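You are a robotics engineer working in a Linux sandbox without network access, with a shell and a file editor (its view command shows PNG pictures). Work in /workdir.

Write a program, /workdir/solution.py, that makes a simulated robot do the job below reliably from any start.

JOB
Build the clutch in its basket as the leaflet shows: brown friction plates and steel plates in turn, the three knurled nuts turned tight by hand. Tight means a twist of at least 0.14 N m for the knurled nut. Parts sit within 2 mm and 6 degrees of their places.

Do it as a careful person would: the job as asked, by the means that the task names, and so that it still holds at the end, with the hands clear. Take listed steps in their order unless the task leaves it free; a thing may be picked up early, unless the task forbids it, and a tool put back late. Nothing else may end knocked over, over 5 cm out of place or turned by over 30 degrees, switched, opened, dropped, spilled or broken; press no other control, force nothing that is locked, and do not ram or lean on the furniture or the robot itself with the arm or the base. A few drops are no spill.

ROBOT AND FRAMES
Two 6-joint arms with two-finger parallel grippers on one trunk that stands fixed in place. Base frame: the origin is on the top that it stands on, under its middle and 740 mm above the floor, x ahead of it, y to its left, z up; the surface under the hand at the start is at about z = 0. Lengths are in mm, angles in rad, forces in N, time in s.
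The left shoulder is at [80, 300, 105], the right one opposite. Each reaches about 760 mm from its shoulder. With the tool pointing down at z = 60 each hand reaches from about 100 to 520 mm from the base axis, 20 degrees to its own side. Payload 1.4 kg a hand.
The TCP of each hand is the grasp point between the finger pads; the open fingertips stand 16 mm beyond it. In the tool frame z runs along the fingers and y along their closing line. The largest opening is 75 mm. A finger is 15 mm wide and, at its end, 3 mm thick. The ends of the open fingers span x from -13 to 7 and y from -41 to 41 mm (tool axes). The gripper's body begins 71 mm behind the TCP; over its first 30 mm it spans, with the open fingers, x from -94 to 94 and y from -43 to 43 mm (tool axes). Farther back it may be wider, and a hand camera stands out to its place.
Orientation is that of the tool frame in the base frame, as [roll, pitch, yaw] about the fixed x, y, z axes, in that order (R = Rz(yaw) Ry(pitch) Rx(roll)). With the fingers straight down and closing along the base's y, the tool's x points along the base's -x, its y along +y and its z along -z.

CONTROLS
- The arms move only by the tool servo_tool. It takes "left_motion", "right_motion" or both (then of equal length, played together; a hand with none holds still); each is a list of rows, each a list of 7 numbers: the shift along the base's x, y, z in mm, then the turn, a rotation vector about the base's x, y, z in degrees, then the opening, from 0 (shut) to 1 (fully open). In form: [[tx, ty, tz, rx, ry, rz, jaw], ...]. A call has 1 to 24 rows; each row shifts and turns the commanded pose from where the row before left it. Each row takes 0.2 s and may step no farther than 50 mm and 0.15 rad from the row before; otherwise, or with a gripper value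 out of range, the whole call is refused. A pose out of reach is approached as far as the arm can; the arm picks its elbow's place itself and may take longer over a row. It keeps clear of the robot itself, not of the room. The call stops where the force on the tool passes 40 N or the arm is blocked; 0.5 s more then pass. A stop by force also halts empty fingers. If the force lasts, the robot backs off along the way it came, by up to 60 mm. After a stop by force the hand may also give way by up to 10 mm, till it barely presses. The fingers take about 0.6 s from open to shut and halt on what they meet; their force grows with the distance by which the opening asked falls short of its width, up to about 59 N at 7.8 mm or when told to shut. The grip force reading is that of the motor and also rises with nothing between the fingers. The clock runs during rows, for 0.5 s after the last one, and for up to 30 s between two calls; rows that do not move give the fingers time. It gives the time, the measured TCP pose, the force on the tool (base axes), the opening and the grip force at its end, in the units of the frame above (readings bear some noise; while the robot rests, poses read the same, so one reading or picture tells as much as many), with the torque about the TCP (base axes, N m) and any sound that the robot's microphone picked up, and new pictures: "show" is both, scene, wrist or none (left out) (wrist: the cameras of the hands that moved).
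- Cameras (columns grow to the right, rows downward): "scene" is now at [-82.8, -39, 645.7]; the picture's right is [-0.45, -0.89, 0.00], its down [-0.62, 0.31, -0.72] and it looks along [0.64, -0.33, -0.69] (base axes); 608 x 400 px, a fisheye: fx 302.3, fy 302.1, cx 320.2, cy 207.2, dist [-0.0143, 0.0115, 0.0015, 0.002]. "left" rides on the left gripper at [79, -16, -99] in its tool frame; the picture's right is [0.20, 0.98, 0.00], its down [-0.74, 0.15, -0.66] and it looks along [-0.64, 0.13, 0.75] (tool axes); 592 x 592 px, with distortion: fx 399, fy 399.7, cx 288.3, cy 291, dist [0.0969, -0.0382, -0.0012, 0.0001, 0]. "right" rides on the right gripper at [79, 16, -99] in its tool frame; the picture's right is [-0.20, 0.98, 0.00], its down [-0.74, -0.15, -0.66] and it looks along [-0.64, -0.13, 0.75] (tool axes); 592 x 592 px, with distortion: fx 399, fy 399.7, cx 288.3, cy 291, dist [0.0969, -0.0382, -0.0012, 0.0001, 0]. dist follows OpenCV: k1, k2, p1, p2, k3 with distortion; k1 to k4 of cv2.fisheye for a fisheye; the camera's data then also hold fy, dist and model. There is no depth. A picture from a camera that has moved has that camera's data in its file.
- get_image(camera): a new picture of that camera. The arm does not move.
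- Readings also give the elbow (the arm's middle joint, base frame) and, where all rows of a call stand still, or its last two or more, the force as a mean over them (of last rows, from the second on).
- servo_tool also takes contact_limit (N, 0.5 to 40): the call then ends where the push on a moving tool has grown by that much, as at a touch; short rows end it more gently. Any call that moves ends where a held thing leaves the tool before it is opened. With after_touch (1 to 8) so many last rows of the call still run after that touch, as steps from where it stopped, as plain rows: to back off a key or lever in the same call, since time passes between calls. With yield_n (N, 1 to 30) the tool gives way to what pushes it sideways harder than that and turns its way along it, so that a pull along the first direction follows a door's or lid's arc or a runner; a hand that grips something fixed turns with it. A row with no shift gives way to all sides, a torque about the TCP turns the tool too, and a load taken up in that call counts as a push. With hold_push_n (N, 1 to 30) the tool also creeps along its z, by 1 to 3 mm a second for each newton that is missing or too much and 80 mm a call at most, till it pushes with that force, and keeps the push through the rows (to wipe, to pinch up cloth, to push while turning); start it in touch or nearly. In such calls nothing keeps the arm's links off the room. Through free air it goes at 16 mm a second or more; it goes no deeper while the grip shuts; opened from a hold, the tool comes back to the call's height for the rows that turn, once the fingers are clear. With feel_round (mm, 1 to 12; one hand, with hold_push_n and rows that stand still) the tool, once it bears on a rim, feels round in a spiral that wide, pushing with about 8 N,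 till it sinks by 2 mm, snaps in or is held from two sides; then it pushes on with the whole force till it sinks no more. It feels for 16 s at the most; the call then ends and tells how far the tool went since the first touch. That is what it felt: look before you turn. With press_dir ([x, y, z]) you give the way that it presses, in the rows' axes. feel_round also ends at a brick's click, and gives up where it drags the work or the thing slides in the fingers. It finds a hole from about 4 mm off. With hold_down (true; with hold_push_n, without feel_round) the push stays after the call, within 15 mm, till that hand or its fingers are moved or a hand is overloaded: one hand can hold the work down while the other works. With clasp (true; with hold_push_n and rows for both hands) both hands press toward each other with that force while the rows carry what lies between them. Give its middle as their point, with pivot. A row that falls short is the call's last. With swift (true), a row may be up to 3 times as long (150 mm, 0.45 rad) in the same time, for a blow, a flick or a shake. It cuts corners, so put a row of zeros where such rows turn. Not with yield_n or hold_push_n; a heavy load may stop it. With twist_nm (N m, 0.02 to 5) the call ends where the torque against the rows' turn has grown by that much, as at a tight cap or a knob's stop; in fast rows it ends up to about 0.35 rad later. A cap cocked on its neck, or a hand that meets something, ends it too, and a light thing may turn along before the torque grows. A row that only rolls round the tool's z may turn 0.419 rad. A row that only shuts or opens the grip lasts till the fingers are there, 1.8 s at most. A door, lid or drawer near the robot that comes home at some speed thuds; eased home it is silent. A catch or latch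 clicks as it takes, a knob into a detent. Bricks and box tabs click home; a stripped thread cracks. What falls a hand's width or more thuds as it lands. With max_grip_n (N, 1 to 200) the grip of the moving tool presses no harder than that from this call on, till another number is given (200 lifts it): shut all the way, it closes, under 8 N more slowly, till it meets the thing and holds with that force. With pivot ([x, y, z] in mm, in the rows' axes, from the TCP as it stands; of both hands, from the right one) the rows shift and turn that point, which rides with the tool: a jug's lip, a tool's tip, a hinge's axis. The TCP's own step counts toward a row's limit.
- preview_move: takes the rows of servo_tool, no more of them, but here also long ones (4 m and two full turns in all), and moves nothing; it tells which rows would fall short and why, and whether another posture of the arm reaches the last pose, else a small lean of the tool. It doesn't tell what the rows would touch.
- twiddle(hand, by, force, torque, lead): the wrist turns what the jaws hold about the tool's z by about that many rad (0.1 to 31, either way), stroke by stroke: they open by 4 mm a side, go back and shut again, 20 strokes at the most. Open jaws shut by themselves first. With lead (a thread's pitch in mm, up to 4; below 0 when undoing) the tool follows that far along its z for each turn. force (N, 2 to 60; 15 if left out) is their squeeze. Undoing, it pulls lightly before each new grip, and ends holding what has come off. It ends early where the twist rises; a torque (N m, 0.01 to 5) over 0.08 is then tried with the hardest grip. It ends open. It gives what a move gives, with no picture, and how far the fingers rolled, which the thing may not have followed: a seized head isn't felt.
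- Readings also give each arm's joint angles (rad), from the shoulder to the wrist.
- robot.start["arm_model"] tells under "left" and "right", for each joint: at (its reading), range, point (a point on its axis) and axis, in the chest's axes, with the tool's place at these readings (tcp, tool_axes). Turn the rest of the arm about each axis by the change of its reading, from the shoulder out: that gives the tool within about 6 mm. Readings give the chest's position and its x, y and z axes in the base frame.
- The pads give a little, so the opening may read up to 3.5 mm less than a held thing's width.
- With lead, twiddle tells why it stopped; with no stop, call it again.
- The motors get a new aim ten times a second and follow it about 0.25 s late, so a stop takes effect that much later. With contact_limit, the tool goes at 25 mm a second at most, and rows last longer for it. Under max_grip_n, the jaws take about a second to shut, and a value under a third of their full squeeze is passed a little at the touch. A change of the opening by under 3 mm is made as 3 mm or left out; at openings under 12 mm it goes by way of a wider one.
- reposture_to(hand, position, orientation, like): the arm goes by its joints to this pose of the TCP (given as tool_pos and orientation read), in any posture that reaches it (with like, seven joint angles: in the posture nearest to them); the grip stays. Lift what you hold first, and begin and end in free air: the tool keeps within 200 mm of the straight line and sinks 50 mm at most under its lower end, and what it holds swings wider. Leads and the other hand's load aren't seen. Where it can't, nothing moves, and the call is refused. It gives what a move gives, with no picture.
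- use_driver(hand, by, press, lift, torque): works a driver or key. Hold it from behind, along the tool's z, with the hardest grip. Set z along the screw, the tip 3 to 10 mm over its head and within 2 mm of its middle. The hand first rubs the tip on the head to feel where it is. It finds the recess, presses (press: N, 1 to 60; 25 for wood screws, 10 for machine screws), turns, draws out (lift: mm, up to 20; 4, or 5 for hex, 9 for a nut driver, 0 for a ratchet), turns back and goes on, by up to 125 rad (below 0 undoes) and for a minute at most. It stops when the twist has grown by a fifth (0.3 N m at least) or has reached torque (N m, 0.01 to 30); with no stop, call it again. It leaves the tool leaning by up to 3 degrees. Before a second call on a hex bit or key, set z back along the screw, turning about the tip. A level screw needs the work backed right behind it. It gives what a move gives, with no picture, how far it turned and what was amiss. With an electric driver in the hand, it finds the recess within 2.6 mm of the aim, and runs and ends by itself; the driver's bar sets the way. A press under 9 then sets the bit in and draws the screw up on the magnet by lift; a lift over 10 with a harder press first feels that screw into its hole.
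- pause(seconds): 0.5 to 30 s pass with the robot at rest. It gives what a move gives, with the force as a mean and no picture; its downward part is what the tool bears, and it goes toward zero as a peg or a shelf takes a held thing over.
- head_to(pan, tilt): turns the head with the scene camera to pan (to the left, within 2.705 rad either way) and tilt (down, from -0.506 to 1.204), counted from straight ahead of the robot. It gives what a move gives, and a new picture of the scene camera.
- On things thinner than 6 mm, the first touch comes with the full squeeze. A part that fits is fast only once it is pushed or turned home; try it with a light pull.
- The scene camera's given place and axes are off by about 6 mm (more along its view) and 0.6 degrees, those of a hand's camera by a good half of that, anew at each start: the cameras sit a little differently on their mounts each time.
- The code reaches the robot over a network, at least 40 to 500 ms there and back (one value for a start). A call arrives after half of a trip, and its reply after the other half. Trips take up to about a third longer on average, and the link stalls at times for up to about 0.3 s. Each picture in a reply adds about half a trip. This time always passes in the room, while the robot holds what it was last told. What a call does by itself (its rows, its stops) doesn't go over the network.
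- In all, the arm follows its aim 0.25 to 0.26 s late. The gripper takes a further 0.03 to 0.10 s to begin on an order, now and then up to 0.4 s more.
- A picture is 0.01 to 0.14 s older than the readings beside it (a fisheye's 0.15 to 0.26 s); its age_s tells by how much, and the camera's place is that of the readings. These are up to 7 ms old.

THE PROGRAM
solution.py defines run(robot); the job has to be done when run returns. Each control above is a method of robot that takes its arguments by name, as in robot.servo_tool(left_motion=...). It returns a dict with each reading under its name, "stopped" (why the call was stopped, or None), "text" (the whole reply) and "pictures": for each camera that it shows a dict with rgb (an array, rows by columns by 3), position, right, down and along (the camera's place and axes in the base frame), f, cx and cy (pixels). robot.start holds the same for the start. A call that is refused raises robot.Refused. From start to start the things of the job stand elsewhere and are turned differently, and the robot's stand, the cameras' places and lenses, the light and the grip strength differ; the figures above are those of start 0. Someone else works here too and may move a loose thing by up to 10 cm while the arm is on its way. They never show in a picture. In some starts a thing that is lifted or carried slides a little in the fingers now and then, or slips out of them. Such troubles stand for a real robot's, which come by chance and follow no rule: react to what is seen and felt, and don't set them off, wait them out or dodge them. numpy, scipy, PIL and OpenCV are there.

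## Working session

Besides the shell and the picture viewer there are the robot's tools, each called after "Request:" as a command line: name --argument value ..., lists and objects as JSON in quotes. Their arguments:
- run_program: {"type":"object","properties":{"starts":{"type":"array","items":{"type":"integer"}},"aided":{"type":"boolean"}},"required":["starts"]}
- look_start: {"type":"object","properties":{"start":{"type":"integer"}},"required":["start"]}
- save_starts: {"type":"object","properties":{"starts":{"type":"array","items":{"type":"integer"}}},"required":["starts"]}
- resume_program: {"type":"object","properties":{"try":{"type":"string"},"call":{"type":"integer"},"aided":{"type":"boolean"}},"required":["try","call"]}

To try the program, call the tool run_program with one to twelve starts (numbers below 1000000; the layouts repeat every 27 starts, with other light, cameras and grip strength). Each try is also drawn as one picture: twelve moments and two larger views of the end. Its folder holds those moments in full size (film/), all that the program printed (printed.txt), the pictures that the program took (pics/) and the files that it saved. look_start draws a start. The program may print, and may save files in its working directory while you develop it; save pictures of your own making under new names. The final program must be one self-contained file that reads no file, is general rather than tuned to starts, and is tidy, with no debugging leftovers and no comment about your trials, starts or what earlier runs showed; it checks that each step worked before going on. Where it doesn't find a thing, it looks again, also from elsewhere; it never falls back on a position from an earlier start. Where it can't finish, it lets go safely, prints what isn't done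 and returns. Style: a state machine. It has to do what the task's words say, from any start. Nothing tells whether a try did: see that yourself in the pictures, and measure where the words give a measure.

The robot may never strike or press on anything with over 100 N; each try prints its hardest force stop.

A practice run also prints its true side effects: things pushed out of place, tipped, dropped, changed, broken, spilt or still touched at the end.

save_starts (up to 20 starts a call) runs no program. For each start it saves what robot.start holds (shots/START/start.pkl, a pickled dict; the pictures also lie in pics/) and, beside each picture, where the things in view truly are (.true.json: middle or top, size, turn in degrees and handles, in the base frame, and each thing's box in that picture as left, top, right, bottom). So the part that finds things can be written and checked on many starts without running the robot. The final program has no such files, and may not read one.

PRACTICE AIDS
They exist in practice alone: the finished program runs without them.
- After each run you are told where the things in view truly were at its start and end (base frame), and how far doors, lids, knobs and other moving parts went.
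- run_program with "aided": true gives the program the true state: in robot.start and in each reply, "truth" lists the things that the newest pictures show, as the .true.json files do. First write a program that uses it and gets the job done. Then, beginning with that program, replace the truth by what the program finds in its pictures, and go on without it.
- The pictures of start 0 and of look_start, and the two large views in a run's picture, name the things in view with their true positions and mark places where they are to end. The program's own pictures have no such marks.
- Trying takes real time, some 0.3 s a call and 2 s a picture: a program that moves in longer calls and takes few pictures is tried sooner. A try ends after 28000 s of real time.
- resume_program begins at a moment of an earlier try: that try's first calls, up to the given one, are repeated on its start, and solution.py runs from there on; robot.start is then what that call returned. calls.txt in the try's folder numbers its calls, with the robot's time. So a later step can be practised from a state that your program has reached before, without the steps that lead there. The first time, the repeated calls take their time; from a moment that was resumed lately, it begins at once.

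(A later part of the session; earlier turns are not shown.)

```bash
cd /workdir && cat src/h_job.py
```

```text
# ---------------------------------------------------------------- the job

@dataclass
class Step:
    """One part's place in the clutch. The heights are those of the part's underside."""
    kind: Kind
    at: np.ndarray
    floor: float                # where it rests in the end
    rim: float                  # where it first meets something
    release: tuple              # the lowest and the highest at which it may be let go

    def pose(self, basket, height=None):
        return basket @ pose(None, (*self.at[:2], (height or self.floor) + self.kind.half))

    def goal(self, basket):
        low, high = self.release
        return Goal(self.pose(basket, low), self.rim - low, STUD_TOP + 12 - low, high - low, seat=True)


def leaflet_steps():
    middle, steps, z = np.zeros(2), [], STACK_FLOOR
    for kind in [FRICTION, STEEL] * 3 + [FRICTION]:
        steps.append(Step(kind, middle, z, 62, (59.5, 65)))
        z += 2 * kind.half
    steps.append(Step(PRESSURE, middle, z, STUD_TOP, (z, z + 12)))
    steps.append(Step(BEARING, middle, z + 15, z + 20, (z + 15, z + 18.5)))
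    steps.append(Step(PIN, middle, z + 16, z + 25, (z + 16, z + 21)))
    steps += [Step(SPRING, post, z + 6, STUD_TOP, (z + 6, z + 20)) for post in POSTS]
    steps += [Step(RETAINER, post, z + 34, STUD_TOP, (z + 34, z + 39)) for post in POSTS]
    steps += [Step(NUT, post, z + 38.3, STUD_TOP, (STUD_TOP - 1.7,) * 2) for post in POSTS]
    return steps


PARKED = np.array([-1.7, 0.05, 1.5, 1.45, pi / 2, 0.0])
DETOUR = 30.0                   # what it costs to put a part down and take it anew
ASIDE = (0, 0, 0.9, -0.9, 0, 1.6, -1.6)   # shifts to try in turn where a small part doesn't go in
PRESS = 5.0                     # how far the soft arm is sent into a part that it draws along
PATIENCE = 30                   # how many setbacks a step may take
TIGHT = 0.14                    # N m
NUT_FREE = 36.0                 # the opening at which the fingers turn freely round a nut


class Job:
    """The state machine. Each state does its part and returns the next state, or None at the end."""

    def __init__(self, robot):
        self.robot, self.world = robot, World(robot)
        self.todo = leaflet_steps()
        self.arm = self.world.right
        self.part = self.plan = self.hold = None
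        self.outlooks, self.rounds, self.setbacks = {}, 0, 0

    def run(self):
        state = self.prepare
        while state and self.setbacks < PATIENCE:
            try:
                state = state()
            except (Trouble, self.robot.Refused) as trouble:
                print('Trouble:', trouble)
                state, self.setbacks = self.recover, self.setbacks + 1
                if self.part:
                    self.part.tries += 1
        with suppress(Trouble, self.robot.Refused):
            self.finish()
        left = [step.kind for step in self.todo]
        if left:
            print('Not done:', ', '.join('%d x %s' % (left.count(kind), kind.name) for kind in dict.fromkeys(left)))

    # -- moves that the states share

    def travel(self, arm, q):
        world = self.world
        load = (world.load.kind, world.held) if world.load else None
        arm.follow(Space(world.solids(arm)).route(arm, q, load))
        if arm.cut_short:
            if 'would meet' in arm.cut_short:
                arm.refused += [arm.q] + [q] * bool(apart(q, arm.q) < 120)
            raise Trouble('the %s arm did not get through: %s' % (arm.hand, arm.cut_short))

    def rise(self, arm, height):
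        """Lifts the hand straight out of its work."""
        q = arm.angles(arm.aim)
        arm.follow([raised(arm, q, h) for h in np.linspace(0, height, 4)[1:]], step=14)

    def engage(self, arm):
        """Parks the other arm, and lets this one learn its errors on the basket if it hasn't yet."""
        for other in self.world.arms:
            if other is not arm and norm(other.q - PARKED) > 0.3:
                self.travel(other, PARKED)
        self.arm = arm
        if arm.calibrated:
            return
        for distance, rolls in ((330, (0, 40, -40)), (250, (70, 45)), (250, (-70, -45)), (380, (20, -20))):
            if (distance < 350 or not arm.calibrated) and self.turn_to(arm, 40 * UP, [distance], rolls):
                self.world.look(arm)
        if not arm.calibrated:
            raise Trouble('the %s hand does not see the basket' % arm.hand)

    def turn_to(self, arm, p, distances, rolls):
        """Brings a hand's camera to where it sees p; tells whether there is such a place."""
        space, arm.jaw = Space(self.world.solids(arm)), OPEN
        for q in islice(viewpoints(arm, space, p, distances, rolls, 15 if arm.calibrated else 35), 2):
            with suppress(NoWay):
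                self.travel(arm, q)
                return True
        return False

    def scan(self, arm, least=3):
        """Looks at the largest stretch of bench that has not been seen; tells whether there was one."""
        world, arm.jaw = self.world, OPEN
        wanted = ~world.seen & world.likely(self.rounds)
        if arm not in self.outlooks:
            self.outlooks[arm] = outlooks(arm, Space(world.solids(arm)), CELLS[wanted], self.rounds)
        choices = self.outlooks[arm]
        gains = [covered(arm, q, CELLS[wanted]).sum() for q in choices]
        if not choices or max(gains) < least:
            return False
        best = np.argmax([gain / (1 + 0.3 * norm(q - arm.q)) for gain, q in zip(gains, choices)])
        self.engage(arm)
        with suppress(NoWay):
            self.travel(arm, choices.pop(best))
            world.perceive(arm)
        return True

    def miss(self, part, radius):
        """A part is not where it was thought to be, and has to be looked for."""
        self.world.forget(part, radius)
        self.outlooks, self.setbacks = {}, self.setbacks + 1
        return self.choose

    def sight(self):
        """Looks at the part in the hand and at what lies under it."""
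        view = self.world.look(self.arm)
        if not self.holding() or not self.world.weigh(view, self.arm):
            raise Trouble('the %s is not in the fingers as it should be' % self.part.kind.name)
        return view

    def holding(self):
        return -5 < self.arm.width - self.plan.grip.width < 4

    # -- planning

    def goals(self, arm, part):
        """Where a part may go next."""
        world, step = self.world, self.todo[0]
        due = part.kind is step.kind and not any(p is not part and in_clutch(p) for p in world.loose())
        goals = [step.goal(world.fixture.basket)] if due and (arm is world.right or part.kind is not NUT) else []
        goals += world.spots(arm, part, np.eye(3), DETOUR * (1 + part.moves) * due)
        if part.kind in SMALL and 40 < tilt(part.T) < (140 if part.kind.either_way else 181):
            for heading in (pi, pi / 2, -pi / 2):
                goals += world.spots(arm, part, rz(heading) @ ry(pi / 2), DETOUR * (3 + part.moves))[:1]
        return goals

    def plan_for(self, part, *ignored):
        world, best = self.world, None
        for arm in world.arms:
            extra = 0 if arm is self.arm else 4
            bound = (best.cost if best else np.inf) - extra - 6 * (arm is world.left)
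            if bound > 0 and norm((part.p - arm.base())[:2]) < 760:
                plan = make_plan(arm, part, self.goals(arm, part), world.solids(arm, part, *ignored), bound)
                if plan:
                    plan.cost += extra + 6 * (arm is world.left)
                    best = plan
        return best

    def topmost(self, part):
        """The part that has to be moved first in order to get at this one."""
        passed = [part]
        while True:
            above = [p for p in self.world.loose() if p not in passed and lies_on(p, passed[-1])]
            if not above:
                return passed[-1]
            passed.append(max(above, key=lambda p: p.p[2]))

    # -- states

    def prepare(self):
        world = self.world
        world.find_bench()
        for arm in world.arms:
            if not world.find_mount(arm, self.robot.start['pictures'][arm.hand]):
                self.travel(arm, folded(0))
                world.find_mount(arm, arm.play([], 0, show='wrist')['pictures'][arm.hand])
        self.engage(world.right)
        return self.survey

    def survey(self):
        return self.survey if self.scan(self.world.right, 30) else self.choose

    def search(self):
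        """Looks on for a part that is missing; in the end all over again, from other sides and farther out."""
        world = self.world
        if not any(self.scan(arm) for arm in sorted(world.arms, key=lambda arm: arm is not self.arm)):
            self.rounds, self.outlooks, world.seen[:] = self.rounds + 1, {}, False
            world.ghosts = []
            if self.rounds > 5:
                print('No', self.todo[0].kind.name, 'is to be found')
                return None
        return self.choose

    def choose(self):
        world = self.world
        if not self.todo:
            return None
        parts = [p for p in world.loose() if in_clutch(p)] or world.loose(self.todo[0].kind)
        if not parts:
            return self.search

        def effort(part):
            reach = norm((part.p - world.right.base())[:2])
            return 200 * part.tries + 400 * (self.topmost(part) is not part) + abs(reach - 330) + 3 * tilt(part.T) % 540

        self.part = self.topmost(min(parts, key=effort))
        if self.part.tries >= 4:
            world.ghosts.append(self.part)
            return self.miss(self.part, 0)
        return self.inspect

    def inspect(self):
        """Looks at the part from near by, till the way to take it is settled."""
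        world, part, seen = self.world, self.part, []
        self.plan = self.plan_for(part) if part.sure > 1 else None
        while len(seen) < 6 and seen[-3:] != [False] * 3:
            if self.plan:
                arm, grip = self.plan.arm, self.plan.grip
                self.engage(arm)
                arm.jaw, q = grip.loose, arm.solve(self.plan.take @ inv(grip.held), -0.05)
                self.travel(arm, raised(arm, q, HOVER))
            else:
                arm = min(world.arms, key=lambda a: norm((part.p - a.base())[:2]) - 200 * (a is world.right))
                self.engage(arm)
                sides = np.roll([(0, 60, -60, 110, -110), (30, 90, 105, -20, -45), (-30, -90, -105, 20, 45)], -part.tries - len(seen), 0)
                if not any(self.turn_to(arm, part.p, (180, 205, 235, 300), rolls) for rolls in sides):
                    raise Trouble('the %s cannot be looked at' % part.kind.name)
            view, had_plan = world.perceive(arm), self.plan
            seen.append(part.view is view.given)
            if part not in world.parts:
                break
            seat = self.todo[0].pose(world.fixture.basket)
            if part.kind is NUT is self.todo[0].kind and part.tries < 3 and sits(part, seat, 7):
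                return self.run_down
            if part.kind is self.todo[0].kind and sits(part, seat):
                return self.check
            if self.topmost(part) is not part:
                return self.choose
            if had_plan and any(seen[-2:]) and renew(self.plan, part, world.solids(arm, part)):
                return self.grasp
            self.plan = self.plan_for(part) if seen[-1] else None
            if seen[-1] and not self.plan and not had_plan:
                return self.make_room
        if part in world.parts and any(seen):
            raise Trouble('the %s does not show well enough' % part.kind.name)
        return self.miss(part, 150)

    def make_room(self):
        """Where the fingers can't get at a part, moves a neighbour aside or draws the part itself away."""
        part = self.part
        gaps = {p: norm((p.p - part.p)[:2]) - p.kind.radius - part.kind.radius for p in self.world.loose() if p is not part}
        near = sorted((p for p in gaps if gaps[p] < 60 and p.moves < 2), key=gaps.get)
        for k, other in enumerate(near):
            if (part.tries > 1 or self.plan_for(part, *near[:k + 1])) and self.plan_for(self.topmost(other)):
                self.part = self.topmost(other)
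                part.tries += 1
                return self.inspect
        return self.rake

    def rake(self):
        """Draws a part toward the nearer arm with the fingertips."""
        world, part = self.world, self.part
        arm = min(world.arms, key=lambda a: norm((part.p - a.base())[:2]))
        ends = None if in_clutch(part) else raking(arm, part, world.solids(arm, part))
        if not ends:
            raise Trouble('there is no way to take the %s' % part.kind.name)
        self.engage(arm)
        q, arm.jaw = arm.solve(ends[0], -0.05), 0.0
        self.travel(arm, raised(arm, q, HOVER))
        arm.follow([raised(arm, q, 14)], step=12)
        arm.settle(arm.tool(raised(arm, q, 14)), 2, 3, 2)
        arm.follow([raised(arm, q, -PRESS)], step=6)
        arm.glide(lifted(ends[1], -PRESS), step=6)
        self.rise(arm, HOVER)
        part.T, part.sure, self.setbacks = ends[1] @ inv(ends[0]) @ part.T, 0.0, self.setbacks + 1
        world.seen[norm((CELLS - part.p)[:, :2], axis=1) < 150], self.outlooks = False, {}
        return self.inspect

    def grasp(self):
        world, arm, part, grip = self.world, self.arm, self.part, self.plan.grip
        tool = self.plan.take @ inv(grip.held)
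        q = arm.solve(tool, -0.05)
        part.barred.append(tool)
        top = apply(part.T, part.kind.shape.skin(2))[:, 2].max() - apply(tool, 16 * UP)[2]
        above = raised(arm, q, np.clip(top, 0, 20) + 6)
        arm.follow([above], step=13)
        arm.settle(arm.tool(above), 1.5, 3, 2)
        arm.follow([raised(arm, q, h) for h in (4, -1 - grip.sink)], step=7)
        if not arm.cut_short:
            arm.settle(lifted(tool, -grip.sink), 2, 1, 2)
        if arm.cut_short or norm(gap(tool, arm.tool())[:3]) > 3.5:
            raise Trouble('the fingers did not get round the %s' % part.kind.name)
        arm.grip(grip.squeeze, max_grip_n=200)
        if not self.holding():
            arm.grip(grip.loose)
            raise Trouble('the fingers missed the %s' % part.kind.name)
        world.load, world.held = part, grip.held.copy()
        world.held[::2, 3] = (inv(arm.tool()) @ self.plan.take)[::2, 3]
        self.rise(arm, max(HOVER, STUD_TOP + 15 - part.p[2] + part.kind.half) if in_clutch(part) else HOVER)
        self.sight()
        part.barred = []
        return self.carry

    def carry(self):
        """Brings the part over the best place for it, as it lies in the fingers."""
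        world, arm, part, plan = self.world, self.arm, self.part, self.plan
        plan.grip = Grip(world.held, plan.grip.width, plan.grip.loose)
        options = []
        for goal in self.goals(arm, part) + world.spots(arm, part, DOWN @ world.held[:3, :3], 7 * DETOUR):
            cost = goal.cost + slant_cost(part.kind, plan.grip, goal) + 100 * (goal.seat and part.balked)
            if cost < min([option[0] for option in options] + [np.inf]):
                more, put = best_put(arm, part.kind, plan.grip, goal, Space(world.solids(arm), goal.T[:3, 3]))
                options.append((cost + more, goal, put))
        cost, plan.goal, plan.put = min(options + [(np.inf, None, None)], key=lambda option: option[0])
        if cost == np.inf:
            raise Trouble('there is no place for the %s' % part.kind.name)
        height = plan.goal.hover - (plan.put - plan.goal.T)[2, 3]
        self.travel(arm, raised(arm, arm.solve(plan.put @ inv(world.held)), height))
        return self.insert if plan.goal.seat else self.put_down

    def put_down(self):
        world, arm, part, put = self.world, self.arm, self.part, self.plan.put
        if not self.holding():
            raise Trouble('the %s has left the fingers' % part.kind.name)
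        world.weigh(world.look(arm), arm)
        q = arm.solve(put @ inv(world.held), -0.05)
        if q is None:
            raise Trouble('the %s has slid in the fingers' % part.kind.name)
        arm.follow([raised(arm, q, h) for h in (28, 12, 4, -3)], step=10)
        self.let_go(HOVER)
        part.T, part.sure, part.moves, part.tries, part.balked = put, 1.1, part.moves + 1, 0, False
        self.setbacks += 1
        world.perceive(arm)
        return self.choose

    def let_go(self, height):
        self.arm.grip(self.plan.grip.loose)
        self.world.load = None
        self.rise(self.arm, height)

    def insert(self):
        """Lines the part up by sight just over its place, and lowers it till it is in."""
        world, arm, part, plan = self.world, self.arm, self.part, self.plan
        above = max(plan.goal.entry - (plan.put - plan.goal.T)[2, 3], 0) + 3
        put, dropped = inv(world.fixture.basket) @ plan.put, part.kind in (FRICTION, STEEL)

        def tool(height):
            T = lifted(world.fixture.basket @ put, height) @ inv(world.held)
            return pose(None, aside * T[:3, 0] * [1, 1, 0]) @ T

        self.sight()
        if norm(gap(plan.grip.held, world.held) / [4, 4, 4, 0.12, 0.12, 0.12]) > 1:
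            raise Trouble('the %s has slid in the fingers' % part.kind.name)
        for aside in np.roll(ASIDE, -part.tries)[:5] * (part.kind in SMALL):
            arm.glide(tool(above + 5), tool(above))
            self.sight()
            arm.glide(tool(above - 1), tool(above - 3), tool(-1.5 if dropped else -3), step=5)
            if dropped and not self.holding():
                break
            self.sight()
            off = gap(tool(0) @ world.held, part.T)
            if off[2] < (3.5 if part.kind in PLATES else np.clip(plan.goal.entry / 3, 2, 4)) and norm(off[:2]) < (1.3 if part.kind is NUT else 1.8):
                break
            self.rise(arm, above + 10 - off[2])
        else:
            part.balked = True
            raise Trouble('the %s does not go into its place' % part.kind.name)
        if part.kind is NUT:
            return self.start_thread
        self.let_go(STUD_TOP + 12 - self.todo[0].release[0] - (part.kind.half if part.kind in SMALL else 0))
        return self.check

    def start_thread(self):
        """Turns the nut onto its thread with the grip that has brought it, and tries it with a light pull."""
        world, arm, part = self.world, self.arm, self.part
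        arm.play(screwing(arm, arm.tool(arm.angles(arm.aim)) @ world.held, world.held), 0, twist_nm=0.2)
        tool, nut = arm.tool(), arm.tool() @ world.held
        arm.glide(lifted(tool, 8), step=4)
        self.sight()
        if part.p[2] - NUT.half > STUD_TOP + 1:
            part.balked = part.tries > 3
            raise Trouble('the nut has not taken its thread')
        arm.glide(tool)
        part.T = nut
        arm.grip(NUT_FREE)
        world.load = None
        self.rise(arm, 10)
        return self.run_down

    def stroke(self, height, force, twist, fine=False):
        """Grips the nut anew and turns it; gives how far it has gone down, and whether the twist has ended the stroke."""
        arm, (held, turn) = self.arm, self.hold
        nut = self.todo[0].pose(self.world.fixture.basket, height) @ turn
        path = screwing(arm, nut, held, 0.3)
        arm.play([q for q in path[::-1] if q[5] < arm.q[5] - 0.05] or path[:1], swift=True)
        arm.grip(0, max_grip_n=force)
        gripped, roll = abs(arm.width - 2 * NUT.radius) < 4, arm.q[5]
        if gripped:
            arm.play(screwing(arm, nut, held, 0.05)[1:23] if fine else path[1:], 0, swift=not fine, twist_nm=twist)
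        stopped, turned = arm.cut_short, arm.q[5] - roll
        arm.grip(NUT_FREE, max_grip_n=200)
        if not gripped or (stopped and 'torque' not in stopped):
            raise Trouble('the nut could not be turned')
        return PITCH * turned / (2 * pi), bool(stopped)

    def nut_height(self, height):
        """Sees how high the nut, thought to be at a height, stands on its stud."""
        world, part, step = self.world, self.part, self.todo[0]
        part.T = step.pose(world.fixture.basket, height)
        view = world.look(self.arm)
        fit = refit(view, part, spread(1, 2, 0.7, 1))
        part.T = view.ranged(fit.T, part.p, spread(0.3, 3, 0, 0))
        if fit.score < 0.33 or not sits(part, step.pose(world.fixture.basket), 8):
            raise Trouble('the nut is not to be seen on its stud')
        return part.p[2] - NUT.half

    def run_down(self):
        """Turns the nut down with light, long strokes till it meets its retainer."""
        world, arm, step = self.world, self.world.right, self.todo[0]
        height = self.part.p[2] - NUT.half
        nut = step.pose(world.fixture.basket, height)
        self.engage(arm)
        self.hold, arm.jaw = widest_stroke(arm, nut), NUT_FREE
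        q = min(screwing(arm, nut @ self.hold[1], self.hold[0]), key=lambda q: abs(q[5] - arm.q[5]))
        if norm(gap(arm.tool(q), arm.tool())[:2]) > 12:
            self.travel(arm, raised(arm, q, 25))
        arm.glide(lifted(arm.tool(q), 6), arm.tool(q))
        height, idle = self.nut_height(height), 0
        while idle < 3:
            gone, stopped = 0.0, False
            for _ in range(8):
                if not stopped and gone < np.clip(height - step.floor + 0.5, 1, 2.6):
                    down, stopped = self.stroke(height - gone, 18, 0.08)
                    gone += down
            before, height = height, self.nut_height(height - gone)
            if height < step.floor + 1.5 and (stopped or before - height < 0.4):
                return self.tighten
            idle += before - height < 0.4
        raise Trouble('the nut does not run down its stud')

    def tighten(self):
        """Turns the nut on with a firm grip till the twist is well over what is asked."""
        for force in np.linspace(44, 62, 10):
            if self.stroke(self.part.p[2] - NUT.half, force, 1.6 * TIGHT, fine=True)[1]:
                self.rise(self.arm, 25)
                return self.done
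        raise Trouble('the nut does not get tight')

    def check(self):
        """Sees whether the part sits in its place; if not, it counts as loose again."""
        world, arm, part, step = self.world, self.arm, self.part, self.todo[0]
        seen = []
        for rolls in (None, (0, 30, -30), (70, -70, 45, -45)):
            part.T = step.pose(world.fixture.basket)
            if rolls and not self.turn_to(arm, part.p, [190], rolls):
                continue
            view = world.look(arm)
            seat = step.pose(world.fixture.basket)
            world.seated(view, part, seat)
            if part.score > FOUND and sits(part, seat):
                return self.done
            seen.append((part.score, part.T))
        part.score, part.T = max(seen, key=lambda s: s[0])
        if part.score < FOUND:
            self.miss(part, 250)
        raise Trouble('the %s does not sit in its place' % part.kind.name)

    def done(self):
        self.part.built, self.part, self.setbacks = True, None, 0
        self.todo.pop(0)
        return self.choose

    def recover(self):
        """Gets the hand clear. A part that is still in it goes on its way; one that has left it is looked for."""
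        world, arm = self.world, self.arm
        if not world.furniture or arm.mount is None:
            return self.prepare
        part, tool = world.load, arm.tool()
        over_basket, holds = norm(tool[:2, 3]) < 75, part and self.holding()
        lowest = (tool @ world.held)[2, 3] - part.kind.half if holds else tool[2, 3] - 16
        if lowest < (STUD_TOP + 8 if over_basket else 35):
            self.rise(arm, STUD_TOP + 14 - lowest if over_basket else HOVER)
        if not part:
            return self.choose
        if holds and self.holding():
            part.balked |= not world.weigh(world.look(arm), arm)
            return self.carry
        world.load, part.T = None, tool @ world.held
        if over_basket and part.kind is self.todo[0].kind and part.kind is not NUT:
            return self.check
        self.miss(part, 250)
        return self.survey

    def finish(self):
        """Puts down what is still held, and takes the hand away."""
        world, arm = self.world, self.arm
        if world.load:
            world.load.balked = True
            with suppress(Trouble, self.robot.Refused):
                self.carry()
            skin, floor = apply(arm.tool() @ world.held, world.load.kind.shape.skin(2)), world.floor(world.load)
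            under = floor[cKDTree(skin[:, :2]).query(floor[:, :2])[0] < 4, 2]
            with suppress(Trouble, self.robot.Refused):
                arm.glide(lifted(arm.tool(), max(under, default=0) - skin[:, 2].min()))
            self.let_go(HOVER)
        if world.furniture:
            self.travel(arm, folded(arm.q[0]))


def run(robot):
    Job(robot).run()
```

```bash
cd /workdir && cat src/a_geometry.py src/d_arm.py
```

```text
"""Builds the clutch in its basket: plates, pressure plate, bearing, pin, springs, retainers and nuts.

Everything is reckoned in the frame of the work fixture: the origin on the table under the basket,
x toward the racks, z up. Edge models of the fixture and of the parts are fitted to the pictures;
the fits on the fixture also correct the arms' readings. A state machine finds each part, clears it,
takes it, lines it up over its place by sight, sets it and checks it.
"""
from contextlib import suppress
from dataclasses import dataclass, field
from itertools import combinations, islice, product

import cv2
import numpy as np
from numpy import cos, pi, radians, sin
from numpy.linalg import inv, norm
from scipy.spatial import ConvexHull, cKDTree

# ---------------------------------------------------------------- geometry

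UP = np.array([0.0, 0.0, 1.0])
DOWN = np.diag([-1.0, 1.0, -1.0])


def unit(v):
    v = np.asarray(v, float)
    return v / (norm(v, axis=-1, keepdims=True) + 1e-12)


def rx(a):
    return np.array([[1, 0, 0], [0, cos(a), -sin(a)], [0, sin(a), cos(a)]])


def ry(a):
    return np.array([[cos(a), 0, sin(a)], [0, 1, 0], [-sin(a), 0, cos(a)]])


def rz(a):
    return np.array([[cos(a), -sin(a), 0], [sin(a), cos(a), 0], [0, 0, 1]])


def rot(v):
    return cv2.Rodrigues(np.array(v, float))[0]


def rotvec(R):
    v = np.array([R[2, 1] - R[1, 2], R[0, 2] - R[2, 0], R[1, 0] - R[0, 1]]) / 2
    c = (np.trace(R) - 1) / 2
    if c < -0.99:
        return cv2.Rodrigues(np.array(R, float))[0].ravel()
    return v * np.arctan2(norm(v), c) / norm(v) if norm(v) > 1e-9 else v


def swing(a, b):
    """The shortest turn that takes direction a to direction b."""
    a, b = unit(a), unit(b)
    axis = np.cross(a, b)
    if norm(axis) < 1e-6 and a @ b < 0:
        return rot(pi * unit(np.cross(a, [0.6, 0.8, 0.01])))
    return rot(unit(axis) * np.arctan2(norm(axis), a @ b))


def pose(R=None, p=(0, 0, 0)):
    T = np.eye(4)
    T[:3, 3] = p
    if R is not None:
        T[:3, :3] = R
    return T


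def apply(T, points):
    return np.asarray(points, float) @ T[:3, :3].T + T[:3, 3]


def nudge(T, d):
    """T shifted by d[:3] and turned about its own origin by d[3:]."""
    return pose(rot(d[3:]) @ T[:3, :3], T[:3, 3] + d[:3])


def gap(A, B):
    """The nudge that takes A to B."""
    return np.r_[B[:3, 3] - A[:3, 3], rotvec(B[:3, :3] @ A[:3, :3].T)]


def lifted(T, height):
    return pose(None, height * UP) @ T


def tilt(T):
    """Degrees between a thing's axis and the vertical."""
    return np.degrees(np.arccos(np.clip(T[2, 2], -1, 1)))


def spread(xy, z, lean, yaw):
    """A pose's covariance from its standard deviations in mm and degrees."""
    return np.diag(np.r_[xy, xy, z, radians([lean, lean, yaw])] ** 2)


def box(xs, ys, zs):
    """Corners of a box; the first four go round its face at zs[0]."""
    round_about = ((0, 0), (1, 0), (1, 1), (0, 1))
    return np.array([(xs[i], ys[j], z) for z in zs for i, j in round_about], float)


def faces(corners):
    return np.unique(ConvexHull(corners).equations.round(3), axis=0)


# ---------------------------------------------------------------- the arms

# The joints' ranges, less a nearly straight elbow, which the arm follows poorly, and a turn toward the trunk.
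LOWEST = np.array([-2.583, -1.536, 0.52, -1.536, 0.035, -2.059])
HIGHEST = np.array([1.9, 2.059, 3.054, 1.536, 3.107, 2.059])
OPEN = 75.0
ROWS = 24

# An arm's errors: its stand (6), its joints' zeros (6), their sag (3), its hand (6), and what changes from place to place (6).
ERROR_SIZES = np.r_[12, 12, 8, radians([0.7, 0.7, 1.2]), radians([2.5] * 6), radians([0.5] * 3),
                    2, 2, 2, radians([0.6] * 3), 0.8, 0.8, 0.8, radians([0.25] * 3)]
LOCAL = slice(21, 27)


class Arm:
    """One arm: its kinematics, what has been learnt of their errors, and its moves."""

    def __init__(self, robot, hand):
        self.robot, self.hand, self.sign = robot, hand, 1 if hand == 'right' else -1
        self.foot = np.array([60.0, -300 * self.sign, 105])
        self.stand = pose()         # the robot's base frame in the fixture's frame
        self.errors, self.cov = np.zeros(27), np.diag(ERROR_SIZES ** 2)
        self.mount = None           # the camera in the tool frame
        self.calibrated = False
        self.jaw = OPEN
        self.q = self.cut_short = None
        self.refused = []           # postures that the robot has stopped short of
        self.read(robot.start)
        self.aim = self.reading     # where the commands so far would bring the tool, as it is read

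    # -- the arm as it is read

    def chain(self, q):
        """The places of shoulder, elbow and both wrist joints, and the tool's pose, in the base frame."""
        R = rz(self.sign * q[0])
        joints = [self.foot + R @ [20, 0, 0]]
        for angle, link in zip(q[1:4], ([0, 0, 264], [-60, 0, 245], [0, 0, 74])):
            R = R @ ry(angle)
            joints.append(joints[-1] + R @ link)
        R = R @ rx(self.sign * (q[4] - pi / 2)) @ rz(self.sign * q[5])
        return np.array(joints), pose(R, joints[-1] + R @ [44, 0, 166.3])

    def angles(self, T):
        """Joint angles for a tool pose in the base frame; beyond reach the elbow comes out straight."""
        R = T[:3, :3]
        wrist = T[:3, 3] - R @ [44, 0, 166.3] - self.foot
        azimuth = np.arctan2(wrist[1], wrist[0])
        local = rz(-azimuth) @ R
        lean, pitch = -np.arcsin(np.clip(local[1, 2], -1, 1)), np.arctan2(local[0, 2], local[2, 2]) % (2 * pi)
        rest = rx(-lean) @ ry(-pitch) @ local
        u, v = np.hypot(*wrist[:2]) - 20 - 74 * sin(pitch), wrist[2] - 74 * cos(pitch)
        forearm = np.hypot(60, 245)
        bend = np.arccos(np.clip((u * u + v * v - 264 ** 2 - forearm ** 2) / (2 * 264 * forearm), -1, 1))
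        shoulder = np.arctan2(u, v) - np.arctan2(forearm * sin(bend), 264 + forearm * cos(bend))
        elbow = bend + np.arctan2(60, 245)
        return np.array([self.sign * azimuth, shoulder, elbow, pitch - shoulder - elbow,
                         pi / 2 + self.sign * lean, self.sign * np.arctan2(rest[1, 0], rest[0, 0])])

    def read(self, reply):
        roll, pitch, yaw = reply[self.hand + '_orientation']
        reading = pose(rz(yaw) @ ry(pitch) @ rx(roll), reply[self.hand + '_tool_pos'])
        if self.q is not None:
            self.forget(norm(gap(self.reading, reading) * [1, 1, 1, 150, 150, 150]))
        self.reading, self.q = reading, self.angles(reading)
        self.width, self.force = reply[self.hand + '_width'], np.array(reply[self.hand + '_ft_force'])
        self.twist = -reading[:3, 2] @ reply[self.hand + '_moment']
        return reply

    # -- the arm as it truly stands

    @staticmethod
    def bent(q, errors):
        """How far the joints truly stand from their readings."""
        hand, forearm, upper_arm = 150 * sin(q[1:4].sum()), 250 * sin(q[1] + q[2] - 0.24), 264 * sin(q[1])
        levers = np.array([upper_arm + forearm + hand, forearm + hand, hand]) / 400
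        return errors[6:12] + np.r_[0, errors[12:15] * levers, 0, 0]

    def ends(self, errors):
        return nudge(self.stand, errors[:6]), nudge(pose(), errors[15:21] + errors[LOCAL])

    def tool(self, q=None, errors=None):
        """The tool's true pose at the readings q."""
        q, errors = self.q if q is None else q, self.errors if errors is None else errors
        stand, hand = self.ends(errors)
        return stand @ self.chain(q + self.bent(q, errors))[1] @ hand

    def joints(self, q):
        return apply(self.ends(self.errors)[0], self.chain(q + self.bent(q, self.errors))[0])

    def base(self):
        return apply(self.ends(self.errors)[0], self.foot)

    def solve(self, T, margin=0.04):
        """The readings at which the tool truly has the pose T, or None."""
        stand, hand = self.ends(self.errors)
        true = self.angles(inv(stand) @ T @ inv(hand))
        q = true - self.bent(true - self.bent(true, self.errors), self.errors)
        within = np.all(q > LOWEST + margin) and np.all(q < HIGHEST - margin) and true[2] > 0.27
        return q if within else None

    def facing(self, p, pitch=0, roll=0):
        """A tool pose at p, leaning away from the arm's base by pitch degrees."""
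        out = np.asarray(p, float) - self.base()
        return pose(rz(np.arctan2(out[1], out[0])) @ ry(-radians(pitch)) @ rz(radians(roll)) @ DOWN, p)

    def forget(self, travel):
        """What was learnt for one place fades as the arm moves on."""
        fade = np.ones(27)
        fade[LOCAL] = np.exp(-0.03 - travel / 120) if travel > 0.3 else 1
        self.errors = self.errors * fade
        self.cov = self.cov * np.outer(fade, fade) + np.diag((1 - fade ** 2) * ERROR_SIZES ** 2)

    def sensitivity(self):
        """How each error moves the fixture as the hand's camera sees it."""
        back = inv(self.tool())
        return np.array([gap(pose(), self.tool(errors=self.errors + 1e-4 * e) @ back) for e in np.eye(27)]).T / -1e-4

    def learn(self, J, fit):
        """Takes in where a picture shows the fixture."""
        S, gain, info = J @ self.cov @ J.T, self.cov @ J.T, 0.05 * fit.info
        self.errors = self.errors + gain @ np.linalg.solve(S, gap(pose(), fit.T))
        self.cov = self.cov - gain @ info @ inv(S @ info + np.eye(6)) @ gain.T
        self.cov = (self.cov + self.cov.T) / 2

    # -- moves

    def play(self, path, trust=0.35, **options):
        """Runs through the joint readings in path, a row for each; with no path it stands still for a row.

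        The joints trail their command. A share (trust) of what they then lack is taken as lasting, and is
        made up for in the next move.
        """
        poses = [self.chain(q)[1] for q in path] or [self.aim]
        while True:
            part, poses = poses[:ROWS], poses[ROWS:]
            steps = [gap(a, b) for a, b in zip([self.aim] + part, part)]
            rows = [[*map(float, np.r_[d[:3], np.degrees(d[3:])]), self.jaw / OPEN] for d in steps]
            reply = self.read(self.robot.servo_tool(**{self.hand + '_motion': rows}, **options))
            self.cut_short = reply['stopped'] or next((str(reply[k]) for k in reply if 'out of reach' in k), None)
            self.aim = self.reading if self.cut_short else part[-1]
            if self.cut_short or not poses:
                self.aim = nudge(self.aim, trust * gap(self.aim, self.reading))
                return reply

    def between(self, a, b, step, turn=0.138):
        """Joint readings from a to b, so that the tool steps no farther than step (mm) and turn (rad)."""
        poses = [self.chain(a + t * (b - a))[1] for t in np.linspace(0, 1, 9)]
        steps = np.array([gap(A, B) for A, B in zip(poses, poses[1:])])
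        n = int(max(8 * norm(steps[:, :3], axis=1).max() / step, 8 * norm(steps[:, 3:], axis=1).max() / turn,
                    250 * abs(b[2] - a[2]) / step)) + 1
        return [a + (b - a) * (k + 1) / n for k in range(n)]

    def follow(self, route, step=42, **options):
        """Goes through the joint readings of a route."""
        legs = zip([self.angles(self.aim)] + route, route)
        return self.play([q for a, b in legs for q in self.between(a, b, step)], **options)

    def glide(self, *goals, step=12, **options):
        """Goes in straight lines through true poses."""
        start, route = self.tool(self.angles(self.aim)), []
        for goal in goals:
            d = gap(start, goal)
            n = int(max(norm(d[:3]) / step, norm(d[3:]) / 0.12)) + 1
            route += [self.solve(nudge(start, d * (k + 1) / n), -0.01) for k in range(n)]
            start = goal
        if route[-1] is None:
            raise Trouble('the %s arm cannot reach that far' % self.hand)
        return self.follow([q for q in route if q is not None], **options)

    def settle(self, goal, sideways, upward, tries=3):
        """Works off what the soft joints leave between the tool and its goal."""
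        for _ in range(tries):
            d = gap(goal, self.tool())
            if norm(d[:2]) < sideways and abs(d[2]) < upward and norm(d[3:]) < radians(1):
                break
            self.aim = nudge(self.aim, 0.5 * gap(self.aim, self.reading))
            self.glide(goal)

    def grip(self, width, **options):
        self.jaw = float(np.clip(width, 0, OPEN))
        return self.play([], 0, **options)


class Trouble(Exception):
    """A step did not work."""


class NoWay(Trouble):
    """There is no free way to a posture."""
```

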